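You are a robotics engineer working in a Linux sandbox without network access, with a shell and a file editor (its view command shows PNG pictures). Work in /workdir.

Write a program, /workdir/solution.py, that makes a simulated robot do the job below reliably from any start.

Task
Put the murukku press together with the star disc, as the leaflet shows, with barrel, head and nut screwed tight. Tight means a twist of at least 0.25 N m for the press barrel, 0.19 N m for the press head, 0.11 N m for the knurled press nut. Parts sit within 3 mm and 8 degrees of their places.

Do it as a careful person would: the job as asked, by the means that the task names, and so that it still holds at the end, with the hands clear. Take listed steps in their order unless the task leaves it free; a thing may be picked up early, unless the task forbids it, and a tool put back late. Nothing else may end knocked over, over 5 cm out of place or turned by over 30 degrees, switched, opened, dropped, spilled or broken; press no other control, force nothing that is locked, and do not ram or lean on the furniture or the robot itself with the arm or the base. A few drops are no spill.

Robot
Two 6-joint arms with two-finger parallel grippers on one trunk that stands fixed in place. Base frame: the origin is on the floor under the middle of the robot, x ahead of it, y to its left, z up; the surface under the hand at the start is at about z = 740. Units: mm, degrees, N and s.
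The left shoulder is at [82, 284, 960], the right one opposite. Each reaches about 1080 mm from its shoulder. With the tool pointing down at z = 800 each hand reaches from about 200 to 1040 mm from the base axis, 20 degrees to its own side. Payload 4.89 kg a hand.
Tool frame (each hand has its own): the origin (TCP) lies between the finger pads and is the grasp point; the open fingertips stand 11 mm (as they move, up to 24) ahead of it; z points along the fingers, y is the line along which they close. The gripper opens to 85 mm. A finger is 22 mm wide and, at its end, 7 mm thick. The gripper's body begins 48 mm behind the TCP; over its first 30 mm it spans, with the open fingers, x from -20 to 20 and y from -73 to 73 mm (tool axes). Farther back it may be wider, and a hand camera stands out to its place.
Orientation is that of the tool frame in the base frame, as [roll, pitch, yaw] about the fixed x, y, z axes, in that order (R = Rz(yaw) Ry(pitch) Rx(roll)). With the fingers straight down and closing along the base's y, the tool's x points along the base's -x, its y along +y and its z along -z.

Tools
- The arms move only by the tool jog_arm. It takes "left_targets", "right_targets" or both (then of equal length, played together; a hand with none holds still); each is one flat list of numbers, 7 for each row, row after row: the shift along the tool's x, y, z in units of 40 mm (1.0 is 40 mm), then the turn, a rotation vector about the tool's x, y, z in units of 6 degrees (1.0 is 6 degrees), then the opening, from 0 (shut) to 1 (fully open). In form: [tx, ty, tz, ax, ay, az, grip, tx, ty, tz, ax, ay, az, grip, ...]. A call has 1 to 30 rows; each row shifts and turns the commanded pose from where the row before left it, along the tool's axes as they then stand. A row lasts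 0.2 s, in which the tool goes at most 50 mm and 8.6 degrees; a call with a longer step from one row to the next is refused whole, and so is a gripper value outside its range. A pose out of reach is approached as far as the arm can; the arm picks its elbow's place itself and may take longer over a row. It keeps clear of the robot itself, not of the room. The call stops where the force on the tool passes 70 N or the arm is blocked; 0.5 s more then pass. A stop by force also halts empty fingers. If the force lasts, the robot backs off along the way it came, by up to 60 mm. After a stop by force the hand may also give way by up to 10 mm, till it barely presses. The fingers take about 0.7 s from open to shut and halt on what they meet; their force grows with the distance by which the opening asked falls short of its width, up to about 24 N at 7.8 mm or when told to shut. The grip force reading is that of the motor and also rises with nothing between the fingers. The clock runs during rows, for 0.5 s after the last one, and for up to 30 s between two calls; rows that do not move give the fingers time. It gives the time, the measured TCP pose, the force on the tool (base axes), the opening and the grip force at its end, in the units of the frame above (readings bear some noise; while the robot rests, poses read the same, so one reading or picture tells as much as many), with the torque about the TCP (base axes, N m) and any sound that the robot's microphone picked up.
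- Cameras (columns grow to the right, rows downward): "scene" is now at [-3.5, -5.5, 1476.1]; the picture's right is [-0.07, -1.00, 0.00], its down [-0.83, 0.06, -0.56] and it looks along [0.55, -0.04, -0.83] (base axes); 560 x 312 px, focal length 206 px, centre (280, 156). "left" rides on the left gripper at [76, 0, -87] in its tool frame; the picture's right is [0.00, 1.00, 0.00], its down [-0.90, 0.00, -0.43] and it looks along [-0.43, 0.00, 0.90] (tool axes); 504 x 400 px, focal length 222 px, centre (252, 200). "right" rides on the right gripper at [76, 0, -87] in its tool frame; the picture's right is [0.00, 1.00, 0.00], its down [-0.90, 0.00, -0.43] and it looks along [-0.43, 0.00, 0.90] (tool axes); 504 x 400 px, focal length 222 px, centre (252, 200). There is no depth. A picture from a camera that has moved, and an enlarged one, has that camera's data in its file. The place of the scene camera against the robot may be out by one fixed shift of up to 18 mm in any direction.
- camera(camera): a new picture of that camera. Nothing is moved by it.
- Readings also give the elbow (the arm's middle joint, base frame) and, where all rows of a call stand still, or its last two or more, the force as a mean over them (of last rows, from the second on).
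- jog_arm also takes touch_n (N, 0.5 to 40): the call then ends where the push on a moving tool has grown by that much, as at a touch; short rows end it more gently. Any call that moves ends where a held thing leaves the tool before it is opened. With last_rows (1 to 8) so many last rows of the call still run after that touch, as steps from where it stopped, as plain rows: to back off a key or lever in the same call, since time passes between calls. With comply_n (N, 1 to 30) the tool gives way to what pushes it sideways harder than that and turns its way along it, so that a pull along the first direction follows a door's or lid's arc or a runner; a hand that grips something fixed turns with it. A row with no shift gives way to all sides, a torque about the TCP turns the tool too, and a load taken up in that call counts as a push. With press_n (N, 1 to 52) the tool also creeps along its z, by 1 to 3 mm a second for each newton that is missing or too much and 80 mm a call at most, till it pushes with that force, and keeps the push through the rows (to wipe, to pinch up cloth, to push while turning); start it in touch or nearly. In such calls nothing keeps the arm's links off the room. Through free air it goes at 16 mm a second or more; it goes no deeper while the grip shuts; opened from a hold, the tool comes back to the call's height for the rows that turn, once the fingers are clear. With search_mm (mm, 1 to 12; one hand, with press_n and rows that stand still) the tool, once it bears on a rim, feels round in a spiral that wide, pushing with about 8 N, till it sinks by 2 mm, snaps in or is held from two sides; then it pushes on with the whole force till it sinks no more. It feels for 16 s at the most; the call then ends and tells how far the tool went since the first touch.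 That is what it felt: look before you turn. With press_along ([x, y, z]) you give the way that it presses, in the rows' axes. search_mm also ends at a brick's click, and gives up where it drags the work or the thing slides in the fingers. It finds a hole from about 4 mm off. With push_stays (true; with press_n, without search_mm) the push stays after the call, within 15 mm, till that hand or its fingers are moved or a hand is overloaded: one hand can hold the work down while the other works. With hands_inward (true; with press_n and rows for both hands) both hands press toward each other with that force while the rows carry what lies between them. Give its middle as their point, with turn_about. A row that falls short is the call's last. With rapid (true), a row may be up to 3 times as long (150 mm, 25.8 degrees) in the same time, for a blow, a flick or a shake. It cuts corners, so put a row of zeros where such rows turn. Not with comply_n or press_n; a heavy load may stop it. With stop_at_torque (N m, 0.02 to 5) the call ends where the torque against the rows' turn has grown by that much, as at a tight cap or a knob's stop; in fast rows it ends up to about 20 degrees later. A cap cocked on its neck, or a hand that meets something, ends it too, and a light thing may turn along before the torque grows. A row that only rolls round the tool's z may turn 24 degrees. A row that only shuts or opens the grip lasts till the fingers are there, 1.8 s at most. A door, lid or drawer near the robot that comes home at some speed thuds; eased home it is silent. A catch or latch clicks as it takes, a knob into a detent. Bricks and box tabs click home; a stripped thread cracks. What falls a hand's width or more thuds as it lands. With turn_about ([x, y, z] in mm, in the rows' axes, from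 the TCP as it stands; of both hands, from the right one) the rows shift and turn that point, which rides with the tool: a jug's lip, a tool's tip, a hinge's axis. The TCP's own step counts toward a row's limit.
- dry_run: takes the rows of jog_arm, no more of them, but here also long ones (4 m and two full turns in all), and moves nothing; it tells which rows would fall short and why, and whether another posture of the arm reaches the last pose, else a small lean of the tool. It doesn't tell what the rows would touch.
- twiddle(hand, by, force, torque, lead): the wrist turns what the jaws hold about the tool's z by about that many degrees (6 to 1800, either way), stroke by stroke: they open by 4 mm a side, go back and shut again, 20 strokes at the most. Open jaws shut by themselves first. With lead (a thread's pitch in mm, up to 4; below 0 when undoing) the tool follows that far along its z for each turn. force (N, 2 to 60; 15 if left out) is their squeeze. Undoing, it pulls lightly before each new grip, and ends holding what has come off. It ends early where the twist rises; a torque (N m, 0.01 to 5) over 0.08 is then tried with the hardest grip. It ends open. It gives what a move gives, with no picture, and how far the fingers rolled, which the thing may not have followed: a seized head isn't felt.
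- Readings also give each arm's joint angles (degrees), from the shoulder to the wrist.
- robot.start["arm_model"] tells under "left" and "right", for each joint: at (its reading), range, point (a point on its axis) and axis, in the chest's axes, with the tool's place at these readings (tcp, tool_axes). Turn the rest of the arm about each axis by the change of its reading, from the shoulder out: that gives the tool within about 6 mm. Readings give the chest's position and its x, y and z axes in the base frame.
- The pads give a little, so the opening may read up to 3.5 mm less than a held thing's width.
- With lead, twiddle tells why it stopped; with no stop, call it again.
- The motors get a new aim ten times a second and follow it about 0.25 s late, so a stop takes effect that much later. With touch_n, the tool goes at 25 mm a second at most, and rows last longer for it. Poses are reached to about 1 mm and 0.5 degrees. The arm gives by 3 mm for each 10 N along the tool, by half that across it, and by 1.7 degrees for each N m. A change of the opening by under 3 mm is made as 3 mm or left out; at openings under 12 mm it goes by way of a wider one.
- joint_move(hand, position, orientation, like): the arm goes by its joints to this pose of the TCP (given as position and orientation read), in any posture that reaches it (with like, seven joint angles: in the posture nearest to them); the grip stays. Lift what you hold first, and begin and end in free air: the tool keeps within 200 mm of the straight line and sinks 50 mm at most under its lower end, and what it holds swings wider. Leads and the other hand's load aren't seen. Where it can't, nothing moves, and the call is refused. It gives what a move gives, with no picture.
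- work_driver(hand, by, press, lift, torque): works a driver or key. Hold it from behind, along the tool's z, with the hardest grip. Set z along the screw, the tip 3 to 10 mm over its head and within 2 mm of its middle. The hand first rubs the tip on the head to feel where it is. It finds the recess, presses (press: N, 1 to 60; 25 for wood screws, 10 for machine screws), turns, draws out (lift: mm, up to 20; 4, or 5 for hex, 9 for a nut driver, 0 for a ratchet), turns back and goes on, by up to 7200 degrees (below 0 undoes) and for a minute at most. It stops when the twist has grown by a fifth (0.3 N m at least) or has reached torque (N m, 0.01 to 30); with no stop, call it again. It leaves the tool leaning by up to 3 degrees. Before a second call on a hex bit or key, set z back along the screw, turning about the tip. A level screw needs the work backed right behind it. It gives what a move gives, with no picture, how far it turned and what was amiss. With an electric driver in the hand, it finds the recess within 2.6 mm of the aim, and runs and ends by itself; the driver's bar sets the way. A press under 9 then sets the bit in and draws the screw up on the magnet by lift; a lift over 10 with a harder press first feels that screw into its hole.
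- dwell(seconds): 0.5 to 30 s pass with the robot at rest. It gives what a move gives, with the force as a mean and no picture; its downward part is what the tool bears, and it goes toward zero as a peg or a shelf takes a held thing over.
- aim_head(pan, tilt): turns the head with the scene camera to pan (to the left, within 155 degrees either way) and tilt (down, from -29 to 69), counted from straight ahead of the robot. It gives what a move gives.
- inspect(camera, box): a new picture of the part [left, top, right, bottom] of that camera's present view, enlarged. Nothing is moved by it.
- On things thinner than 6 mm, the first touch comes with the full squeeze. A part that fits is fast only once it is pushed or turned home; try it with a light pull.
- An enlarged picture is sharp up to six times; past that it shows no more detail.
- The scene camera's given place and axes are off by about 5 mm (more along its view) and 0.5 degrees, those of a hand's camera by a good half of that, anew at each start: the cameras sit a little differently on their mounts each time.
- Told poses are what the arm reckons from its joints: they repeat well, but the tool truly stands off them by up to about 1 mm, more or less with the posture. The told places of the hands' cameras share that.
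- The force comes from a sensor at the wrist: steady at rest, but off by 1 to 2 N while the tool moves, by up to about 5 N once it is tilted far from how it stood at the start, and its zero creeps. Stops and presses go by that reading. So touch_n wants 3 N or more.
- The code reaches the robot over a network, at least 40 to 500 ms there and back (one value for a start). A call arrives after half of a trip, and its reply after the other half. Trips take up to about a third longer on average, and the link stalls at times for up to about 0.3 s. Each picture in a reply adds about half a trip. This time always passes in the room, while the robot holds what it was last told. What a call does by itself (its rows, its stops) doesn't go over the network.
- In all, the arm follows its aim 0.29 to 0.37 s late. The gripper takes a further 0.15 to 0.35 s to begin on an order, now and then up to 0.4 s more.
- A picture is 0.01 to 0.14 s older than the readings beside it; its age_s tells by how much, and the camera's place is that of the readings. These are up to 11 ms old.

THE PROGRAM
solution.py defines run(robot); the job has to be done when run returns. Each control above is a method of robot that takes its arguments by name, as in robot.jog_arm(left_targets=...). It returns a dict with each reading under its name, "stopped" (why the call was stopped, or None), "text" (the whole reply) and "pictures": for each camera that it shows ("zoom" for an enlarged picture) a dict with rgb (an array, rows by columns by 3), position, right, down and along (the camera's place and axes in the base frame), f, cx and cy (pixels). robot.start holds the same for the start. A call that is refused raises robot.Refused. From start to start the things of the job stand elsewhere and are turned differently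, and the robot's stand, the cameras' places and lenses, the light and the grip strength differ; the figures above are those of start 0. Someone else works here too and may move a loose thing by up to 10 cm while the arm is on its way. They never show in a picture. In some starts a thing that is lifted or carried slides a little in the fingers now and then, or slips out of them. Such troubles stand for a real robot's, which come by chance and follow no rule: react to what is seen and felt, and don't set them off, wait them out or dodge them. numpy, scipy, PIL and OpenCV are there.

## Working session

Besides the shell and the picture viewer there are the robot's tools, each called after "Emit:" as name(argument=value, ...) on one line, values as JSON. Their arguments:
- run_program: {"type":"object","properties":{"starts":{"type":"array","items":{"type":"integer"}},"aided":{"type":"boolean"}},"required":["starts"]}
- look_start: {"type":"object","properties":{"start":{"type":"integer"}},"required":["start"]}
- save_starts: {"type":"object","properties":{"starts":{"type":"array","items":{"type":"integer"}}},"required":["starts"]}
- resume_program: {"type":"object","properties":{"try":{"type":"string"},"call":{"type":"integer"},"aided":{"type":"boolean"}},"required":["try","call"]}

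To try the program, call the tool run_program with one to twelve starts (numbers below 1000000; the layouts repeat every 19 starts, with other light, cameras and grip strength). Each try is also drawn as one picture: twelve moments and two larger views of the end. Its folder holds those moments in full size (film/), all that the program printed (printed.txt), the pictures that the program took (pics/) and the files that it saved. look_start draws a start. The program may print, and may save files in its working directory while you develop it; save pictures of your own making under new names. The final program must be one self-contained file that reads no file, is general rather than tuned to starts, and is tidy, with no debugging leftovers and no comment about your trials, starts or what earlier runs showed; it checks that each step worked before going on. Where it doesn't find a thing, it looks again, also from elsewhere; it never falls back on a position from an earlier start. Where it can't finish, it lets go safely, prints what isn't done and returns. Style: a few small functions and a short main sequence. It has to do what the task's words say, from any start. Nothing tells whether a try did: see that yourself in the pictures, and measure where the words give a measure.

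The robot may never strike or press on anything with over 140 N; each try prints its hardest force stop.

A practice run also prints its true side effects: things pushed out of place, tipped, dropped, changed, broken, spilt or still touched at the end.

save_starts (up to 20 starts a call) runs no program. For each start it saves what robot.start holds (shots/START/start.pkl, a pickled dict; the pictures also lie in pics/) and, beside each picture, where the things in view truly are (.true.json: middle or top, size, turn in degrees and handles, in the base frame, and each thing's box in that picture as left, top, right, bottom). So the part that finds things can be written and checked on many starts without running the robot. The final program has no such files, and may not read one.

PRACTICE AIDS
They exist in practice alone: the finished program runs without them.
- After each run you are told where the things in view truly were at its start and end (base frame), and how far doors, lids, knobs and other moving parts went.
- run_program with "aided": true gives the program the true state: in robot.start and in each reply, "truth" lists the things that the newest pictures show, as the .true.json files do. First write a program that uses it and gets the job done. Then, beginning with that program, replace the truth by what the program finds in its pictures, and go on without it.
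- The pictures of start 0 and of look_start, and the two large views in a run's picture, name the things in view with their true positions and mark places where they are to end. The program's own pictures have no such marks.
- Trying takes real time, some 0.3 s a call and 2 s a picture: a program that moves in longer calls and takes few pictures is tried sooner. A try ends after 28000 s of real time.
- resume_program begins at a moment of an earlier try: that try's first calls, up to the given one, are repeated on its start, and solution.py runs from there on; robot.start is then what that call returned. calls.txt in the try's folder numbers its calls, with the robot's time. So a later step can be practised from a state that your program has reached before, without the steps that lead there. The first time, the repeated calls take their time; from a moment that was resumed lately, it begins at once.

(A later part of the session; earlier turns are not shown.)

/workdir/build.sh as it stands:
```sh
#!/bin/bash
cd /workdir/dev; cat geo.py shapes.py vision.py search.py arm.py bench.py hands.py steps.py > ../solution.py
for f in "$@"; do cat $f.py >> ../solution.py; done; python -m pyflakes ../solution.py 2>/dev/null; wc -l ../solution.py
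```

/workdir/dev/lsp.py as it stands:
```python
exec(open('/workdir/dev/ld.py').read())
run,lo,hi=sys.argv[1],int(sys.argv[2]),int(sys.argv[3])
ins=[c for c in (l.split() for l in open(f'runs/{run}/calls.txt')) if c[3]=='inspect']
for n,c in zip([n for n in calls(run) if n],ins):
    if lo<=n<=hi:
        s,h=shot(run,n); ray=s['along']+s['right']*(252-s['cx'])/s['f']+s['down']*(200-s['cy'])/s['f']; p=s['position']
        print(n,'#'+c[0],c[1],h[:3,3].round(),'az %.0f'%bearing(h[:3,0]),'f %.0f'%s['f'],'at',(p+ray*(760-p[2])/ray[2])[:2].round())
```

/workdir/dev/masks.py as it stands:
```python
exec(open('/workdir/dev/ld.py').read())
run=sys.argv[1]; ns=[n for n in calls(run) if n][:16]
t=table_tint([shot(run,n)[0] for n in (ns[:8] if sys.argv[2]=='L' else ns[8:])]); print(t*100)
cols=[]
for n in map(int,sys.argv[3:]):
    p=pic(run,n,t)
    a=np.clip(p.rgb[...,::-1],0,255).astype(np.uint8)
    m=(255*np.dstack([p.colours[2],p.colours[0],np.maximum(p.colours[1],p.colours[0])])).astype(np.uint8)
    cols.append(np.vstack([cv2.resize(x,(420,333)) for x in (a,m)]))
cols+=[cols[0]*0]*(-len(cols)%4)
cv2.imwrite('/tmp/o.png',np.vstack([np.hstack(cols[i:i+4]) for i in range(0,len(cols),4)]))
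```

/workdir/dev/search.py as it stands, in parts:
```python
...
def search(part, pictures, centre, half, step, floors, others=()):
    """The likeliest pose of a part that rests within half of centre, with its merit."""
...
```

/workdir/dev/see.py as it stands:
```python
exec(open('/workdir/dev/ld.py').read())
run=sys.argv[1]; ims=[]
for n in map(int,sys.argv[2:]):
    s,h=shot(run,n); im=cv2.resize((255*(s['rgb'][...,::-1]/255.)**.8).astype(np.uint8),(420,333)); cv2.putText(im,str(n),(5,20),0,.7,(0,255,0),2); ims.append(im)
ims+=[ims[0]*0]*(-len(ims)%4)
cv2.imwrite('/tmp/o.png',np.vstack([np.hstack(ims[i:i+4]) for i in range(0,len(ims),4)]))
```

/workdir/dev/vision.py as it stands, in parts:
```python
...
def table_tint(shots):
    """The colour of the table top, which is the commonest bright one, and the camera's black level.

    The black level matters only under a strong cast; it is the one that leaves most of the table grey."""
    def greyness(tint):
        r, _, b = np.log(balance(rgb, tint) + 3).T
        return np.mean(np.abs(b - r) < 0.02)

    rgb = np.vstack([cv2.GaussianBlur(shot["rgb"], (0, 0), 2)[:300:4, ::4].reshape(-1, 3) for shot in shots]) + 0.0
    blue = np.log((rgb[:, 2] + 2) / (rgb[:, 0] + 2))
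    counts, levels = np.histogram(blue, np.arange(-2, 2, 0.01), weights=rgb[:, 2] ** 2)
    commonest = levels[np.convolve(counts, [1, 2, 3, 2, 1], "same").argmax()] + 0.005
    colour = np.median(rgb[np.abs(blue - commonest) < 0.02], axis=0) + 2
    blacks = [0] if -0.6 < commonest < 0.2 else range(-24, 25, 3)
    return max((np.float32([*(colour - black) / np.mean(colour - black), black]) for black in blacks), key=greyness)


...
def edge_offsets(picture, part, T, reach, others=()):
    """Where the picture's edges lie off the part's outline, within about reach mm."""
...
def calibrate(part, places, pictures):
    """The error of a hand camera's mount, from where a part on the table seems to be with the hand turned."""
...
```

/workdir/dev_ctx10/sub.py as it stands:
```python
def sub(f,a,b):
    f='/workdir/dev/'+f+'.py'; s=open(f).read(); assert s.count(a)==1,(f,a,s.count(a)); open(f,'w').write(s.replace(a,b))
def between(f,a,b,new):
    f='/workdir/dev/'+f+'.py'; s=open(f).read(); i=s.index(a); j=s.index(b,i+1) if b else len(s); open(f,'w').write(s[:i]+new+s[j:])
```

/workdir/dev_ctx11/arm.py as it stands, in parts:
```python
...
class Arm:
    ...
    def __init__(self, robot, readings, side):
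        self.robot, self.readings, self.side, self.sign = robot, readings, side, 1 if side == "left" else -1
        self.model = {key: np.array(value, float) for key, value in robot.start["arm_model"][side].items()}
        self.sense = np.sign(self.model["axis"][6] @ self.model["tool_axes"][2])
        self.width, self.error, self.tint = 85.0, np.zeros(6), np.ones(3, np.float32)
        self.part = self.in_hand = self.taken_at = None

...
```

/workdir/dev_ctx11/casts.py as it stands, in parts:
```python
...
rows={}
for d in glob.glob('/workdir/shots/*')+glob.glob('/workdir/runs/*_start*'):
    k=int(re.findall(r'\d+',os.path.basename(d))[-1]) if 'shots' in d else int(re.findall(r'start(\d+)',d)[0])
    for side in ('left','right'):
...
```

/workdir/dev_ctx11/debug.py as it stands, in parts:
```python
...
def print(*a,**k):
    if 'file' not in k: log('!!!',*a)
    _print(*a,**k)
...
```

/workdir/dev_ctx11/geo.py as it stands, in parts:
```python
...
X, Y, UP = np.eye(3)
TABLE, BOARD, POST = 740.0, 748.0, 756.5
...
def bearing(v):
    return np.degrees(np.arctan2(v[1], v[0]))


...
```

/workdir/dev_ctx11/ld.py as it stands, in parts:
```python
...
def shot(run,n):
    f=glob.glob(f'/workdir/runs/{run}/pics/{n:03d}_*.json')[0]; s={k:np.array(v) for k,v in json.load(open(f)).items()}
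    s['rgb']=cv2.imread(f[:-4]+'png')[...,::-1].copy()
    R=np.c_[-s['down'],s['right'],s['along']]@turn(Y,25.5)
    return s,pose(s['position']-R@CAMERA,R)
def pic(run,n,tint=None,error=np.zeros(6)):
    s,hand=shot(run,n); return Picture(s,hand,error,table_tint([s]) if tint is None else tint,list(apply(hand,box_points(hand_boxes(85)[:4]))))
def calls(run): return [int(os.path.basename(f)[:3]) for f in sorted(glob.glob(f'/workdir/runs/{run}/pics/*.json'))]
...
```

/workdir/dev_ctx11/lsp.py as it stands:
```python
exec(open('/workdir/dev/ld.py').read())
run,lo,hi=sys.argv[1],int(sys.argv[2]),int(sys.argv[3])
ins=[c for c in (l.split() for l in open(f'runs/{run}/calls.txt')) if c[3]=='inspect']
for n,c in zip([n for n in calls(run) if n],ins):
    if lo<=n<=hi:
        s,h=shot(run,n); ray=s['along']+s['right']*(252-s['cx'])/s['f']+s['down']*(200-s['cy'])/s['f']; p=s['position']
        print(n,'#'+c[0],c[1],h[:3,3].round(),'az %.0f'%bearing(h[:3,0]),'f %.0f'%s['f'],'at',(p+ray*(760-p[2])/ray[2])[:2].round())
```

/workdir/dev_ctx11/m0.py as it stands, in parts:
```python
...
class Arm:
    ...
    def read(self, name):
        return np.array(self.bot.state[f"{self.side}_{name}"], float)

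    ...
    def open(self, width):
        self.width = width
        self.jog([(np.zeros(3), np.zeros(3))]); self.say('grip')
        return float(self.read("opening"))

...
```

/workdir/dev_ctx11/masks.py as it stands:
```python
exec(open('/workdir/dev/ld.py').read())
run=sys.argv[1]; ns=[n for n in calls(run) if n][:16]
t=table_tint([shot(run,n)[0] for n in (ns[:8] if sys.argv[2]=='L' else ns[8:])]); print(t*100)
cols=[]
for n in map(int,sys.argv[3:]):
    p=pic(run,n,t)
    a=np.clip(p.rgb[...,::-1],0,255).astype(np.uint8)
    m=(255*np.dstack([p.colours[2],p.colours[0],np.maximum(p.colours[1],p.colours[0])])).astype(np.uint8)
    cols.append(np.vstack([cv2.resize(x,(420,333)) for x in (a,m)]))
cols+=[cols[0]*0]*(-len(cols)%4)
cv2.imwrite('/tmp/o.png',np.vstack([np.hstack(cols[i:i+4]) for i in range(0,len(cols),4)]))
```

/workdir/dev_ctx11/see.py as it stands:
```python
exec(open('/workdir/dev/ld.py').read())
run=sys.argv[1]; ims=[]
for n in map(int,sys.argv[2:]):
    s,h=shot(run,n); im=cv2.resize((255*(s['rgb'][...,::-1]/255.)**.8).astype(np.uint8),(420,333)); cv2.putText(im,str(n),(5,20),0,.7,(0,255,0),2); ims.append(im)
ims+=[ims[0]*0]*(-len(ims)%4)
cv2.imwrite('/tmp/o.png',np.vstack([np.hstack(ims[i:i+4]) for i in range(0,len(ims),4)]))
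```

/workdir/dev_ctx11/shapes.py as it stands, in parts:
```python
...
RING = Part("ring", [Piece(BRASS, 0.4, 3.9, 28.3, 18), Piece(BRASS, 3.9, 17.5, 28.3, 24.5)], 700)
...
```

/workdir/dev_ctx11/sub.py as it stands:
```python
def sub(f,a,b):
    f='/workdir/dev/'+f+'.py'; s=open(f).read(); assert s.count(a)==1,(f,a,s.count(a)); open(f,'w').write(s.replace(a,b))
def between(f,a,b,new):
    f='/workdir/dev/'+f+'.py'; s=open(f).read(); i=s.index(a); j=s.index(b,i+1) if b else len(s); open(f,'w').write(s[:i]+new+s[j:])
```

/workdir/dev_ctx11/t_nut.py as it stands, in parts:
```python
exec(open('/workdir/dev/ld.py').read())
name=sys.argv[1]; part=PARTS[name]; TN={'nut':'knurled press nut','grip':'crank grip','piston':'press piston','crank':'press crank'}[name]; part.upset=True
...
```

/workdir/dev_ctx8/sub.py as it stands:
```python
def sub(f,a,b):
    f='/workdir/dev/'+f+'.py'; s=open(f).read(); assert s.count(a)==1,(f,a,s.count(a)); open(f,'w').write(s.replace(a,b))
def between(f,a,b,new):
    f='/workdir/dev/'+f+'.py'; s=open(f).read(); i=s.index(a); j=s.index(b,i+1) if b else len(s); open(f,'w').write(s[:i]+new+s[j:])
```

View /tmp/o.png

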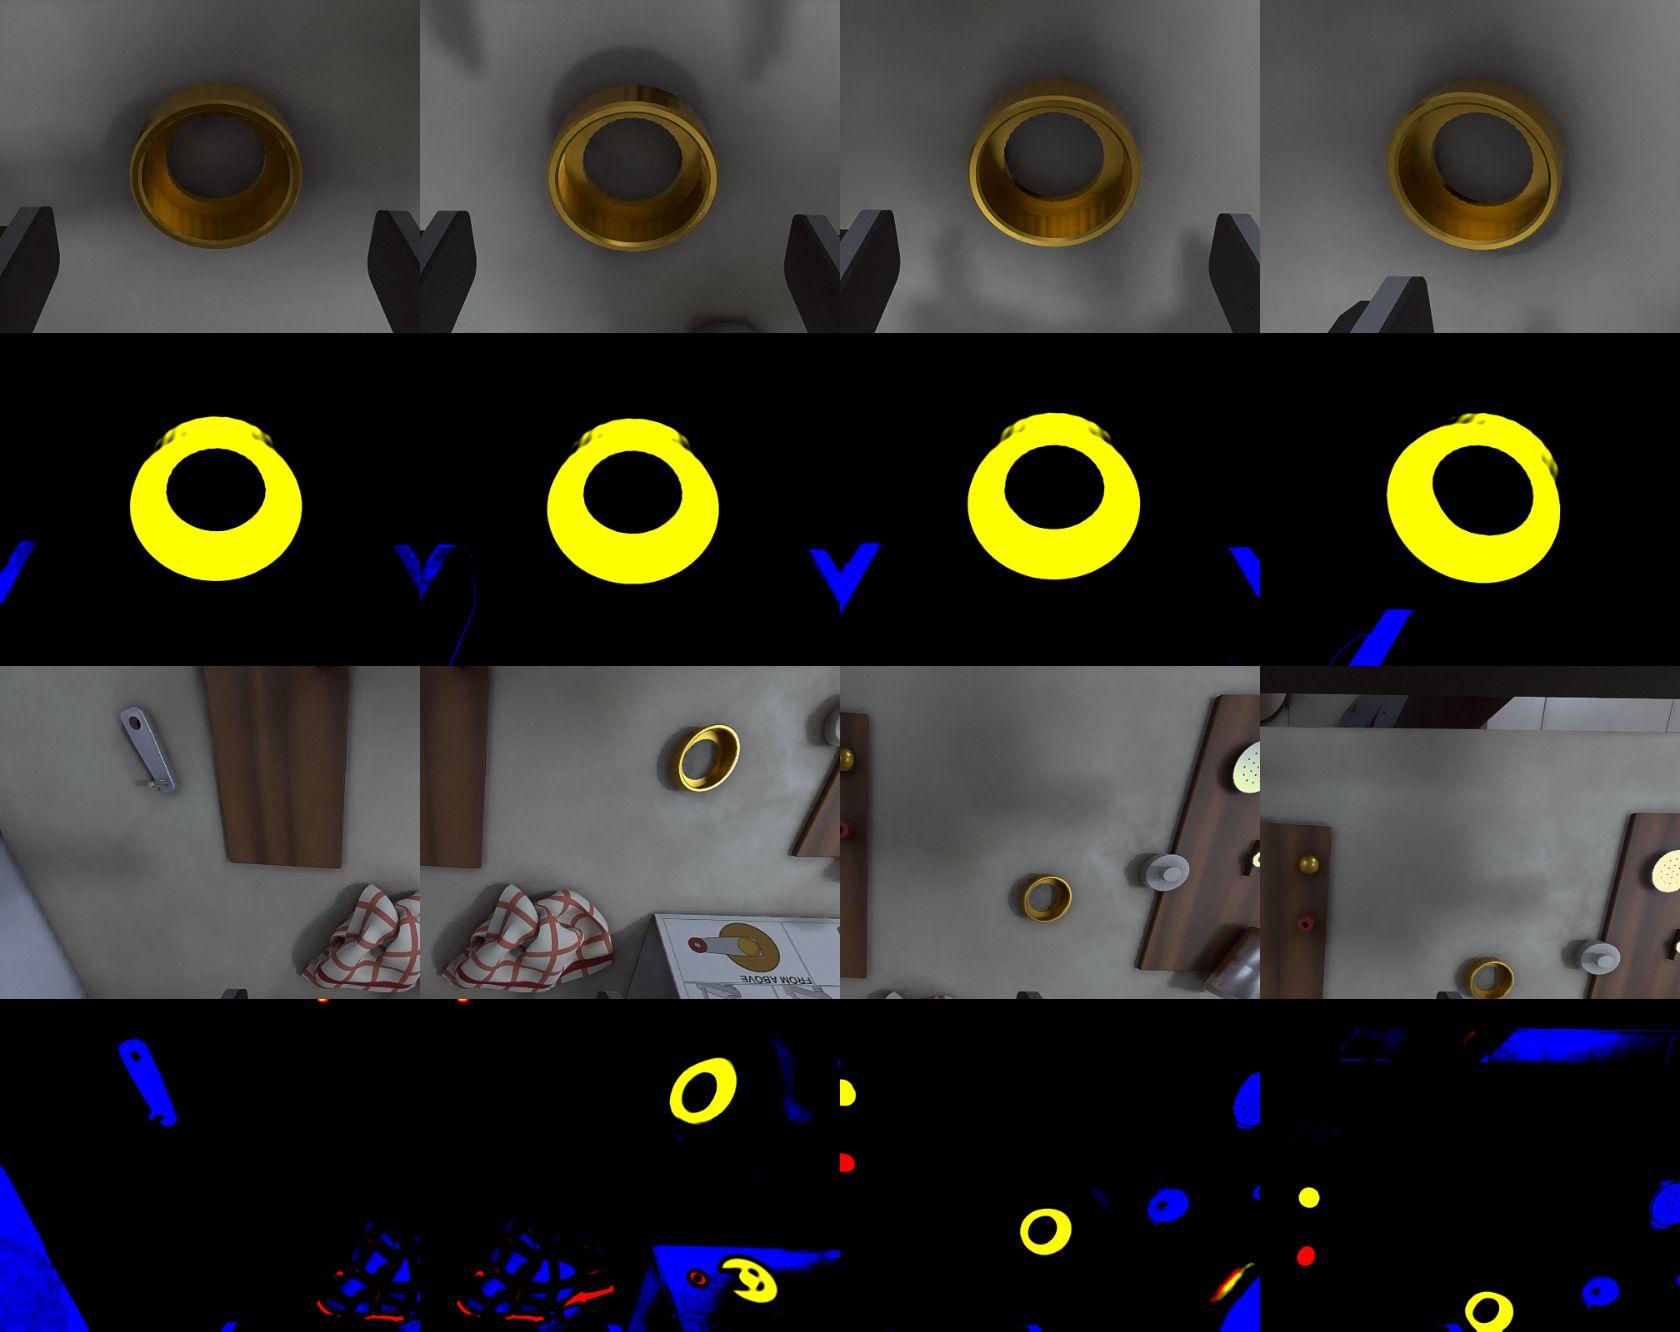

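```bash
cd /workdir && python - <<'E'
exec(open('dev/sub.py').read())
sub('vision','range(-24, 25, 3)','range(-18, 19, 3)')
sub('arm','''        self.width, self.error, self.tint = 85.0, np.zeros(6), np.ones(3, np.float32)
        self.part = self.in_hand = self.taken_at = None''','''        self.width, self.error = 85.0, np.zeros(6)
        self.tint = self.part = self.in_hand = self.taken_at = None''')
E
cat > dev/t_mount.py <<'E'
exec(open('/workdir/dev/ld.py').read())
import re,time
from multiprocessing import Pool
cv2.setNumThreads(1)
SH=eval(sys.argv[1]) if len(sys.argv)>1 else None
def one(run):
    out=[]; ns=[n for n in calls(run) if n and glob.glob(f'/workdir/runs/{run}/pics/{n:03d}_*.png')]; cal=[]
    for n in ns[17:70]:
        try: s,h=shot(run,n)
        except Exception: continue
        if abs(h[2,3]-800)<2.5 and abs(abs(bearing(h[:3,0]))-170)<1.5 and 540<s['f']<600: cal.append(n)
    for n in cal[:2]:
      try:
        i=ns.index(n); s,h=shot(run,n); side=int(bearing(h[:3,0])>0)
        t=table_tint([shot(run,k)[0] for k in ns[8*side:8*side+8]])
        ps=[pic(run,k,t) for k in ns[i:i+6] if k<n+15]
        t0=time.time()
        sc,Ts=zip(*(search(RING,[p],h[:3,3]*[1,1,0]+TABLE*UP,24,2,[TABLE]) for p in ps))
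        terms=np.vstack([np.c_[-p.hand[:3,:3],X,Y] for p in ps]); seen=np.ravel([T[:3,3]-TABLE*UP for T in Ts]); r=np.abs(terms@np.linalg.pinv(terms)@seen-seen).max()
        e,T2=calibrate(RING,Ts,ps)
        out.append((run,side,min(sc),r,e,min(edge_offsets(p,RING,T2,.5)[3].mean() for p in ps),time.time()-t0))
      except Exception as x: out.append((run,str(x)[:50],None))
    return out
runs={}
for d in sorted(glob.glob('/workdir/runs/*_start*')):
    if os.path.exists(d+'/pics/000_left.png') and os.path.basename(d)[:3] not in ('061','062'): runs[int(re.findall(r'start(\d+)',d)[0])]=os.path.basename(d)
res=sum(Pool(2).map(one,list(runs.values())),[])
print([r[:2] for r in res if r[2] is None]); res=[r for r in res if r[2] is not None]
print(len(res),'time',np.mean([r[6] for r in res])); print('resid',np.sort([r[3] for r in res])[-15:])
E_=np.array([r[4] for r in res]); print('sd',E_.std(0)*10,'min',E_.min(0),'max',E_.max(0))
print('score',[(r[0],r[1],round(float(r[2]),2)) for r in sorted(res,key=lambda r:r[2])[:6]])
print('edges',[(r[0],r[1],round(float(r[5]),2)) for r in sorted(res,key=lambda r:r[5])[:6]])
E
OMP_NUM_THREADS=1 timeout 570 python dev/t_mount.py
```

```text
[('053_start53', "'NoneType' object is not subscriptable"), ('059_start56', "'NoneType' object is not subscriptable"), ('063_start90', "'NoneType' object is not subscriptable"), ('063_start92', "'NoneType' object is not subscriptable")]
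76 time 1.9699098248230784
resid [0.6 0.6 0.6 0.6 0.6 0.6 0.6 0.6 0.7 0.7 0.7 0.7 0.7 0.7 0.9]
sd [24.2 17.6 34.   2.1  2.   2.3] min [-5.7 -5.7 -8.3 -0.4 -0.5 -0.5] max [4.9 2.2 6.8 0.6 0.6 0.5]
score [('063_start91', 0, 0.4), ('059_start62', 0, 0.45), ('063_start91', 1, 0.46), ('060_start76', 0, 0.47), ('053_start54', 0, 0.47), ('064_start97', 1, 0.47)]
edges [('064_start97', 1, 0.52), ('060_start74', 0, 0.53), ('064_start98', 1, 0.53), ('053_start54', 1, 0.53), ('063_start89', 1, 0.54), ('059_start58', 0, 0.55)]
```

```bash
cd /workdir && ls runs/063_start90/pics | head -120 | grep png | tr '\n' ' '; cat > /tmp/t.py <<'E'
exec(open('/workdir/dev/ld.py').read())
for run,nums in (('063_start90',[86,88,91,93,96,98]),('063_start92',[86,88,91,96,98])):
    ps=[pic(run,n) for n in nums]
    for p in ps:
        sc,T=search(RING,[p],ps[0].hand[:3,3]*[1,1,0]+TABLE*UP,24,2,[TABLE]); print(round(sc,2),T is not None and T[:3,3],end=' ')
    print()
E
python /tmp/t.py; grep -n "calibrat\|tint\|error" dev/fake.py dev/drop.py
```

```text
000_left.png 000_right.png 000_scene.png 002_zoom.png 003_zoom.png 005_zoom.png 006_zoom.png 009_zoom.png 010_zoom.png 012_zoom.png 013_zoom.png 015_zoom.png 016_zoom.png 019_zoom.png 020_zoom.png 022_zoom.png 023_zoom.png 025_zoom.png 026_zoom.png 029_zoom.png 037_zoom.png 038_zoom.png 040_zoom.png 041_zoom.png 049_zoom.png 069_zoom.png 071_zoom.png 074_zoom.png 076_zoom.png 079_zoom.png 081_zoom.png 086_zoom.png 088_zoom.png 091_zoom.png 093_zoom.png 096_zoom.png 098_zoom.png 105_zoom.png 107_zoom.png 114_zoom.png 115_zoom.png 117_zoom.png 118_zoom.png 126_zoom.png 145_zoom.png 147_zoom.png 149_zoom.png 151_zoom.png 154_zoom.png 156_zoom.png 161_zoom.png 163_zoom.png 165_zoom.png 167_zoom.png 170_zoom.png 172_zoom.png 178_zoom.png 179_zoom.png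 182_zoom.png 183_zoom.png 0 False 0 False 0 False 0 False 0 False 0 False 
0 False 0 False 0 False 0 False 0 False 
dev/fake.py:47:Arm.shoot=shoot; Arm.picture=lambda *a,**k:Pic(); table_tint=lambda s:1
dev/fake.py:56:fit=lambda part,T,*a,**k:(T,1); merit=lambda *a:1; calibrate=lambda p,T,ps:(np.zeros(6),T)
```

```bash
cd /workdir && cat runs/063_start90/printed.txt runs/063_start92/printed.txt; cat runs/063_start90/pics/086_zoom.json | tr -d '\n '; echo; cat runs/063_start90/pics/069_zoom.json | tr -d '\n '; python dev/masks.py 063_start90 L 86 88 91 96
```

```text
set_ring (ring): the ring is not where it was put
The barrel is tightened to 0.49 N m.
The head is tightened to 0.34 N m.
The nut is tightened to 0.15 N m.
Done.
set_ring (ring): the ring is not where it was put
The barrel is tightened to 0.44 N m.
The head is tightened to 0.36 N m.
The nut is tightened to 0.15 N m.
Done.
{"position":[651.5,21.8,887.2],"right":[-0.1699,0.9854,0.0057],"down":[0.8905,0.1511,0.429],"along":[0.4219,0.078,-0.9032],"f":571.1,"cx":252.0,"cy":165.3,"age_s":0.043}
{"position":[650.4,48.3,887.6],"right":[0.1747,0.9846,0.0014],"down":[0.8886,-0.1582,0.4305],"along":[0.4241,-0.074,-0.9026],"f":569.5,"cx":253.3,"cy":169.2,"age_s":0.025}[111.8 102.2  86.    0. ]
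```

View /tmp/o.png

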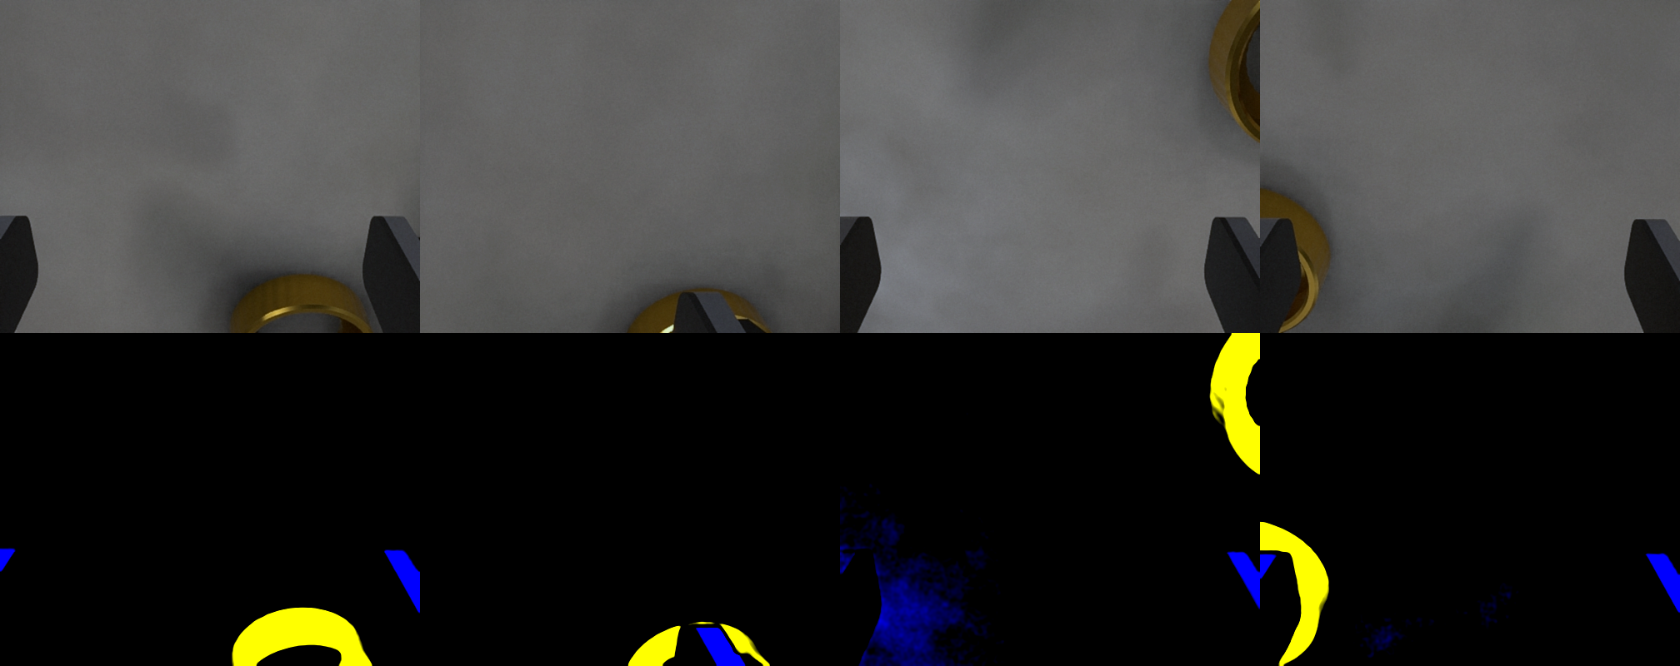

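```bash
cd /workdir && sed -i 's/calibrate=lambda p,T,ps:(np.zeros(6),T)/calibrate=lambda p,T,ps:(np.zeros(6)+1e-6,T[0])/' dev/fake.py && ./build.sh && awk 'length>120' solution.py; (timeout 300 python dev/fake.py "[3]" & timeout 300 python dev/fake.py "[7]"; wait); cut -c1-200 runs/064_start97/calls.txt | grep -n "stop_at_torque" | head -20; head -3 runs/064_start97/calls.txt | cut -c1-300
```

```text
1378 ../solution.py
3 The barrel is tightened to 0.50 N m. 4 sill 27 t=978 calls=556 pics=196 cpu=56 riH- gap3 az-129 lean62 q7 50
7 The barrel is tightened to 0.50 N m. 4 sill 21 t=987 calls=560 pics=196 cpu=62 riH- gap3 az-102 lean62 q7 86; cr- gap27 az-164 lean-15 q7 -48; cr+ gap124 az105 lean-15 q7 113
1 1.7 s jog_arm
2 2.2 s inspect
3 2.9 s inspect
```

```bash
cd /workdir && python dev/lsp.py 064_start97 400 640 | awk '{print}' | cut -c1-70 | tail -62
```

```text
406 #363 638.9 [680. 345. 817.] az 141 f 487 at [690. 340.]
427 #382 684.5 [675. -62. 856.] az 180 f 222 at [686. -62.]
428 #383 685.2 [675. -62. 856.] az 180 f 431 at [660. -27.]
430 #385 687.5 [674.  -2. 856.] az 180 f 222 at [686.  -2.]
431 #386 688.2 [674.  -2. 856.] az 180 f 432 at [660. -38.]
438 #393 698.7 [647. -31. 855.] az -180 f 526 at [661. -32.]
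447 #401 713.2 [721.  44. 946.] az -180 f 436 at [820.  43.]
448 #402 714.1 [721.  43. 947.] az -180 f 888 at [745.  42.]
450 #404 716.5 [720.  43. 927.] az -180 f 437 at [810.  42.]
451 #405 717.4 [720.  43. 927.] az -180 f 817 at [749.  43.]
461 #415 732.8 [746.  73. 946.] az 180 f 740 at [750.  27.]
462 #416 733.8 [746.  73. 946.] az 180 f 496 at [763.  18.]
464 #418 736.1 [747.  14. 946.] az -180 f 734 at [749.  57.]
465 #419 737.1 [747.  14. 946.] az -180 f 495 at [760.  66.]
469 #423 744.9 [723.  42. 940.] az 11 f 762 at [683.  34.]
502 #454 836.1 [747.  14. 976.] az 180 f 366 at [720.  41.]
505 #456 838.5 [746.  74. 976.] az -180 f 366 at [720.  44.]
511 #462 852.3 [731.  20. 939.] az -36 f 756 at [698.  39.]
536 #486 917.8 [745. -40. 809.] az 102 f 640 at [725.  53.]
542 #492 933.9 [713.  54. 861.] az 123 f 617 at [ 938. -287.]
570 #519 985.2 [758.  49. 940.] az -180 f 716 at [758.   6.]
571 #520 986.2 [758.  49. 940.] az -180 f 495 at [765.   3.]
574 #522 988.6 [758. -11. 939.] az -180 f 713 at [757.  40.]
575 #523 989.6 [758. -11. 939.] az -180 f 493 at [767.  46.]
582 #530 999.9 [ 736. -280.  832.] az -180 f 222 at [ 736. -280.]
583 #531 1000.6 [ 736. -280.  832.] az -180 f 493 at [ 717. -313.]
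585 #533 1003.0 [ 736. -339.  831.] az -180 f 222 at [ 737. -339.]
586 #534 1003.7 [ 736. -339.  831.] az -180 f 488 at [ 717. -307.]
593 #541 1015.1 [ 723. -333.  811.] az -57 f 605 at [ 707. -304.]
602 #550 1034.7 [733.  21. 969.] az 105 f 486 at [ 797. -226.]
603 #551 1035.5 [733.  21. 969.] az 105 f 687 at [749. -51.]
605 #553 1038.1 [733.  22. 950.] az 104 f 483 at [ 789. -197.]
606 #554 1039.0 [733.  22. 950.] az 104 f 622 at [753. -57.]
621 #568 1069.6 [763.  27. 954.] az 180 f 753 at [756.  15.]
622 #569 1070.5 [763.  27. 954.] az 180 f 528 at [801. -41.]
624 #571 1072.9 [763. -33. 953.] az -180 f 751 at [755.  46.]
625 #572 1074.0 [763. -33. 954.] az -180 f 526 at [800.  32.]
631 #578 1082.6 [704. 271. 830.] az 180 f 222 at [703. 271.]
632 #579 1083.3 [704. 271. 830.] az 180 f 1045 at [679. 242.]
634 #581 1085.8 [704. 211. 831.] az 180 f 222 at [704. 210.]
635 #582 1086.4 [704. 211. 831.] az 180 f 1045 at [678. 243.]
```

```bash
cd /workdir && python dev/see.py 064_start97 469 502 505 511; sed -n 420,456p runs/064_start97/calls.txt | tr '\n' ';'
```

```text
420 739.8 s jog_arm;421 741.2 s jog_arm;422 744.4 s jog_arm;423 744.9 s inspect;424 746.6 s jog_arm;425 749.6 s jog_arm;426 751.9 s jog_arm;427 753.6 s jog_arm;428 760.4 s jog_arm;429 762.4 s jog_arm;430 766.9 s jog_arm;431 768.2 s jog_arm;432 770.2 s jog_arm;433 778.9 s jog_arm;434 781.0 s jog_arm;435 785.5 s jog_arm;436 786.8 s jog_arm;437 788.7 s jog_arm;438 796.1 s jog_arm;439 798.3 s jog_arm;440 802.8 s jog_arm;441 804.0 s jog_arm;442 805.8 s jog_arm;443 812.8 s jog_arm;444 814.9 s jog_arm;445 819.5 s jog_arm;446 820.8 s jog_arm;447 822.7 s jog_arm;448 824.5 s jog_arm;449 826.4 s jog_arm;450 828.5 s jog_arm;451 829.1 s dry_run;452 829.6 s dry_run;453 835.6 s jog_arm;454 836.1 s inspect;455 838.0 s jog_arm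;456 838.5 s inspect;
```

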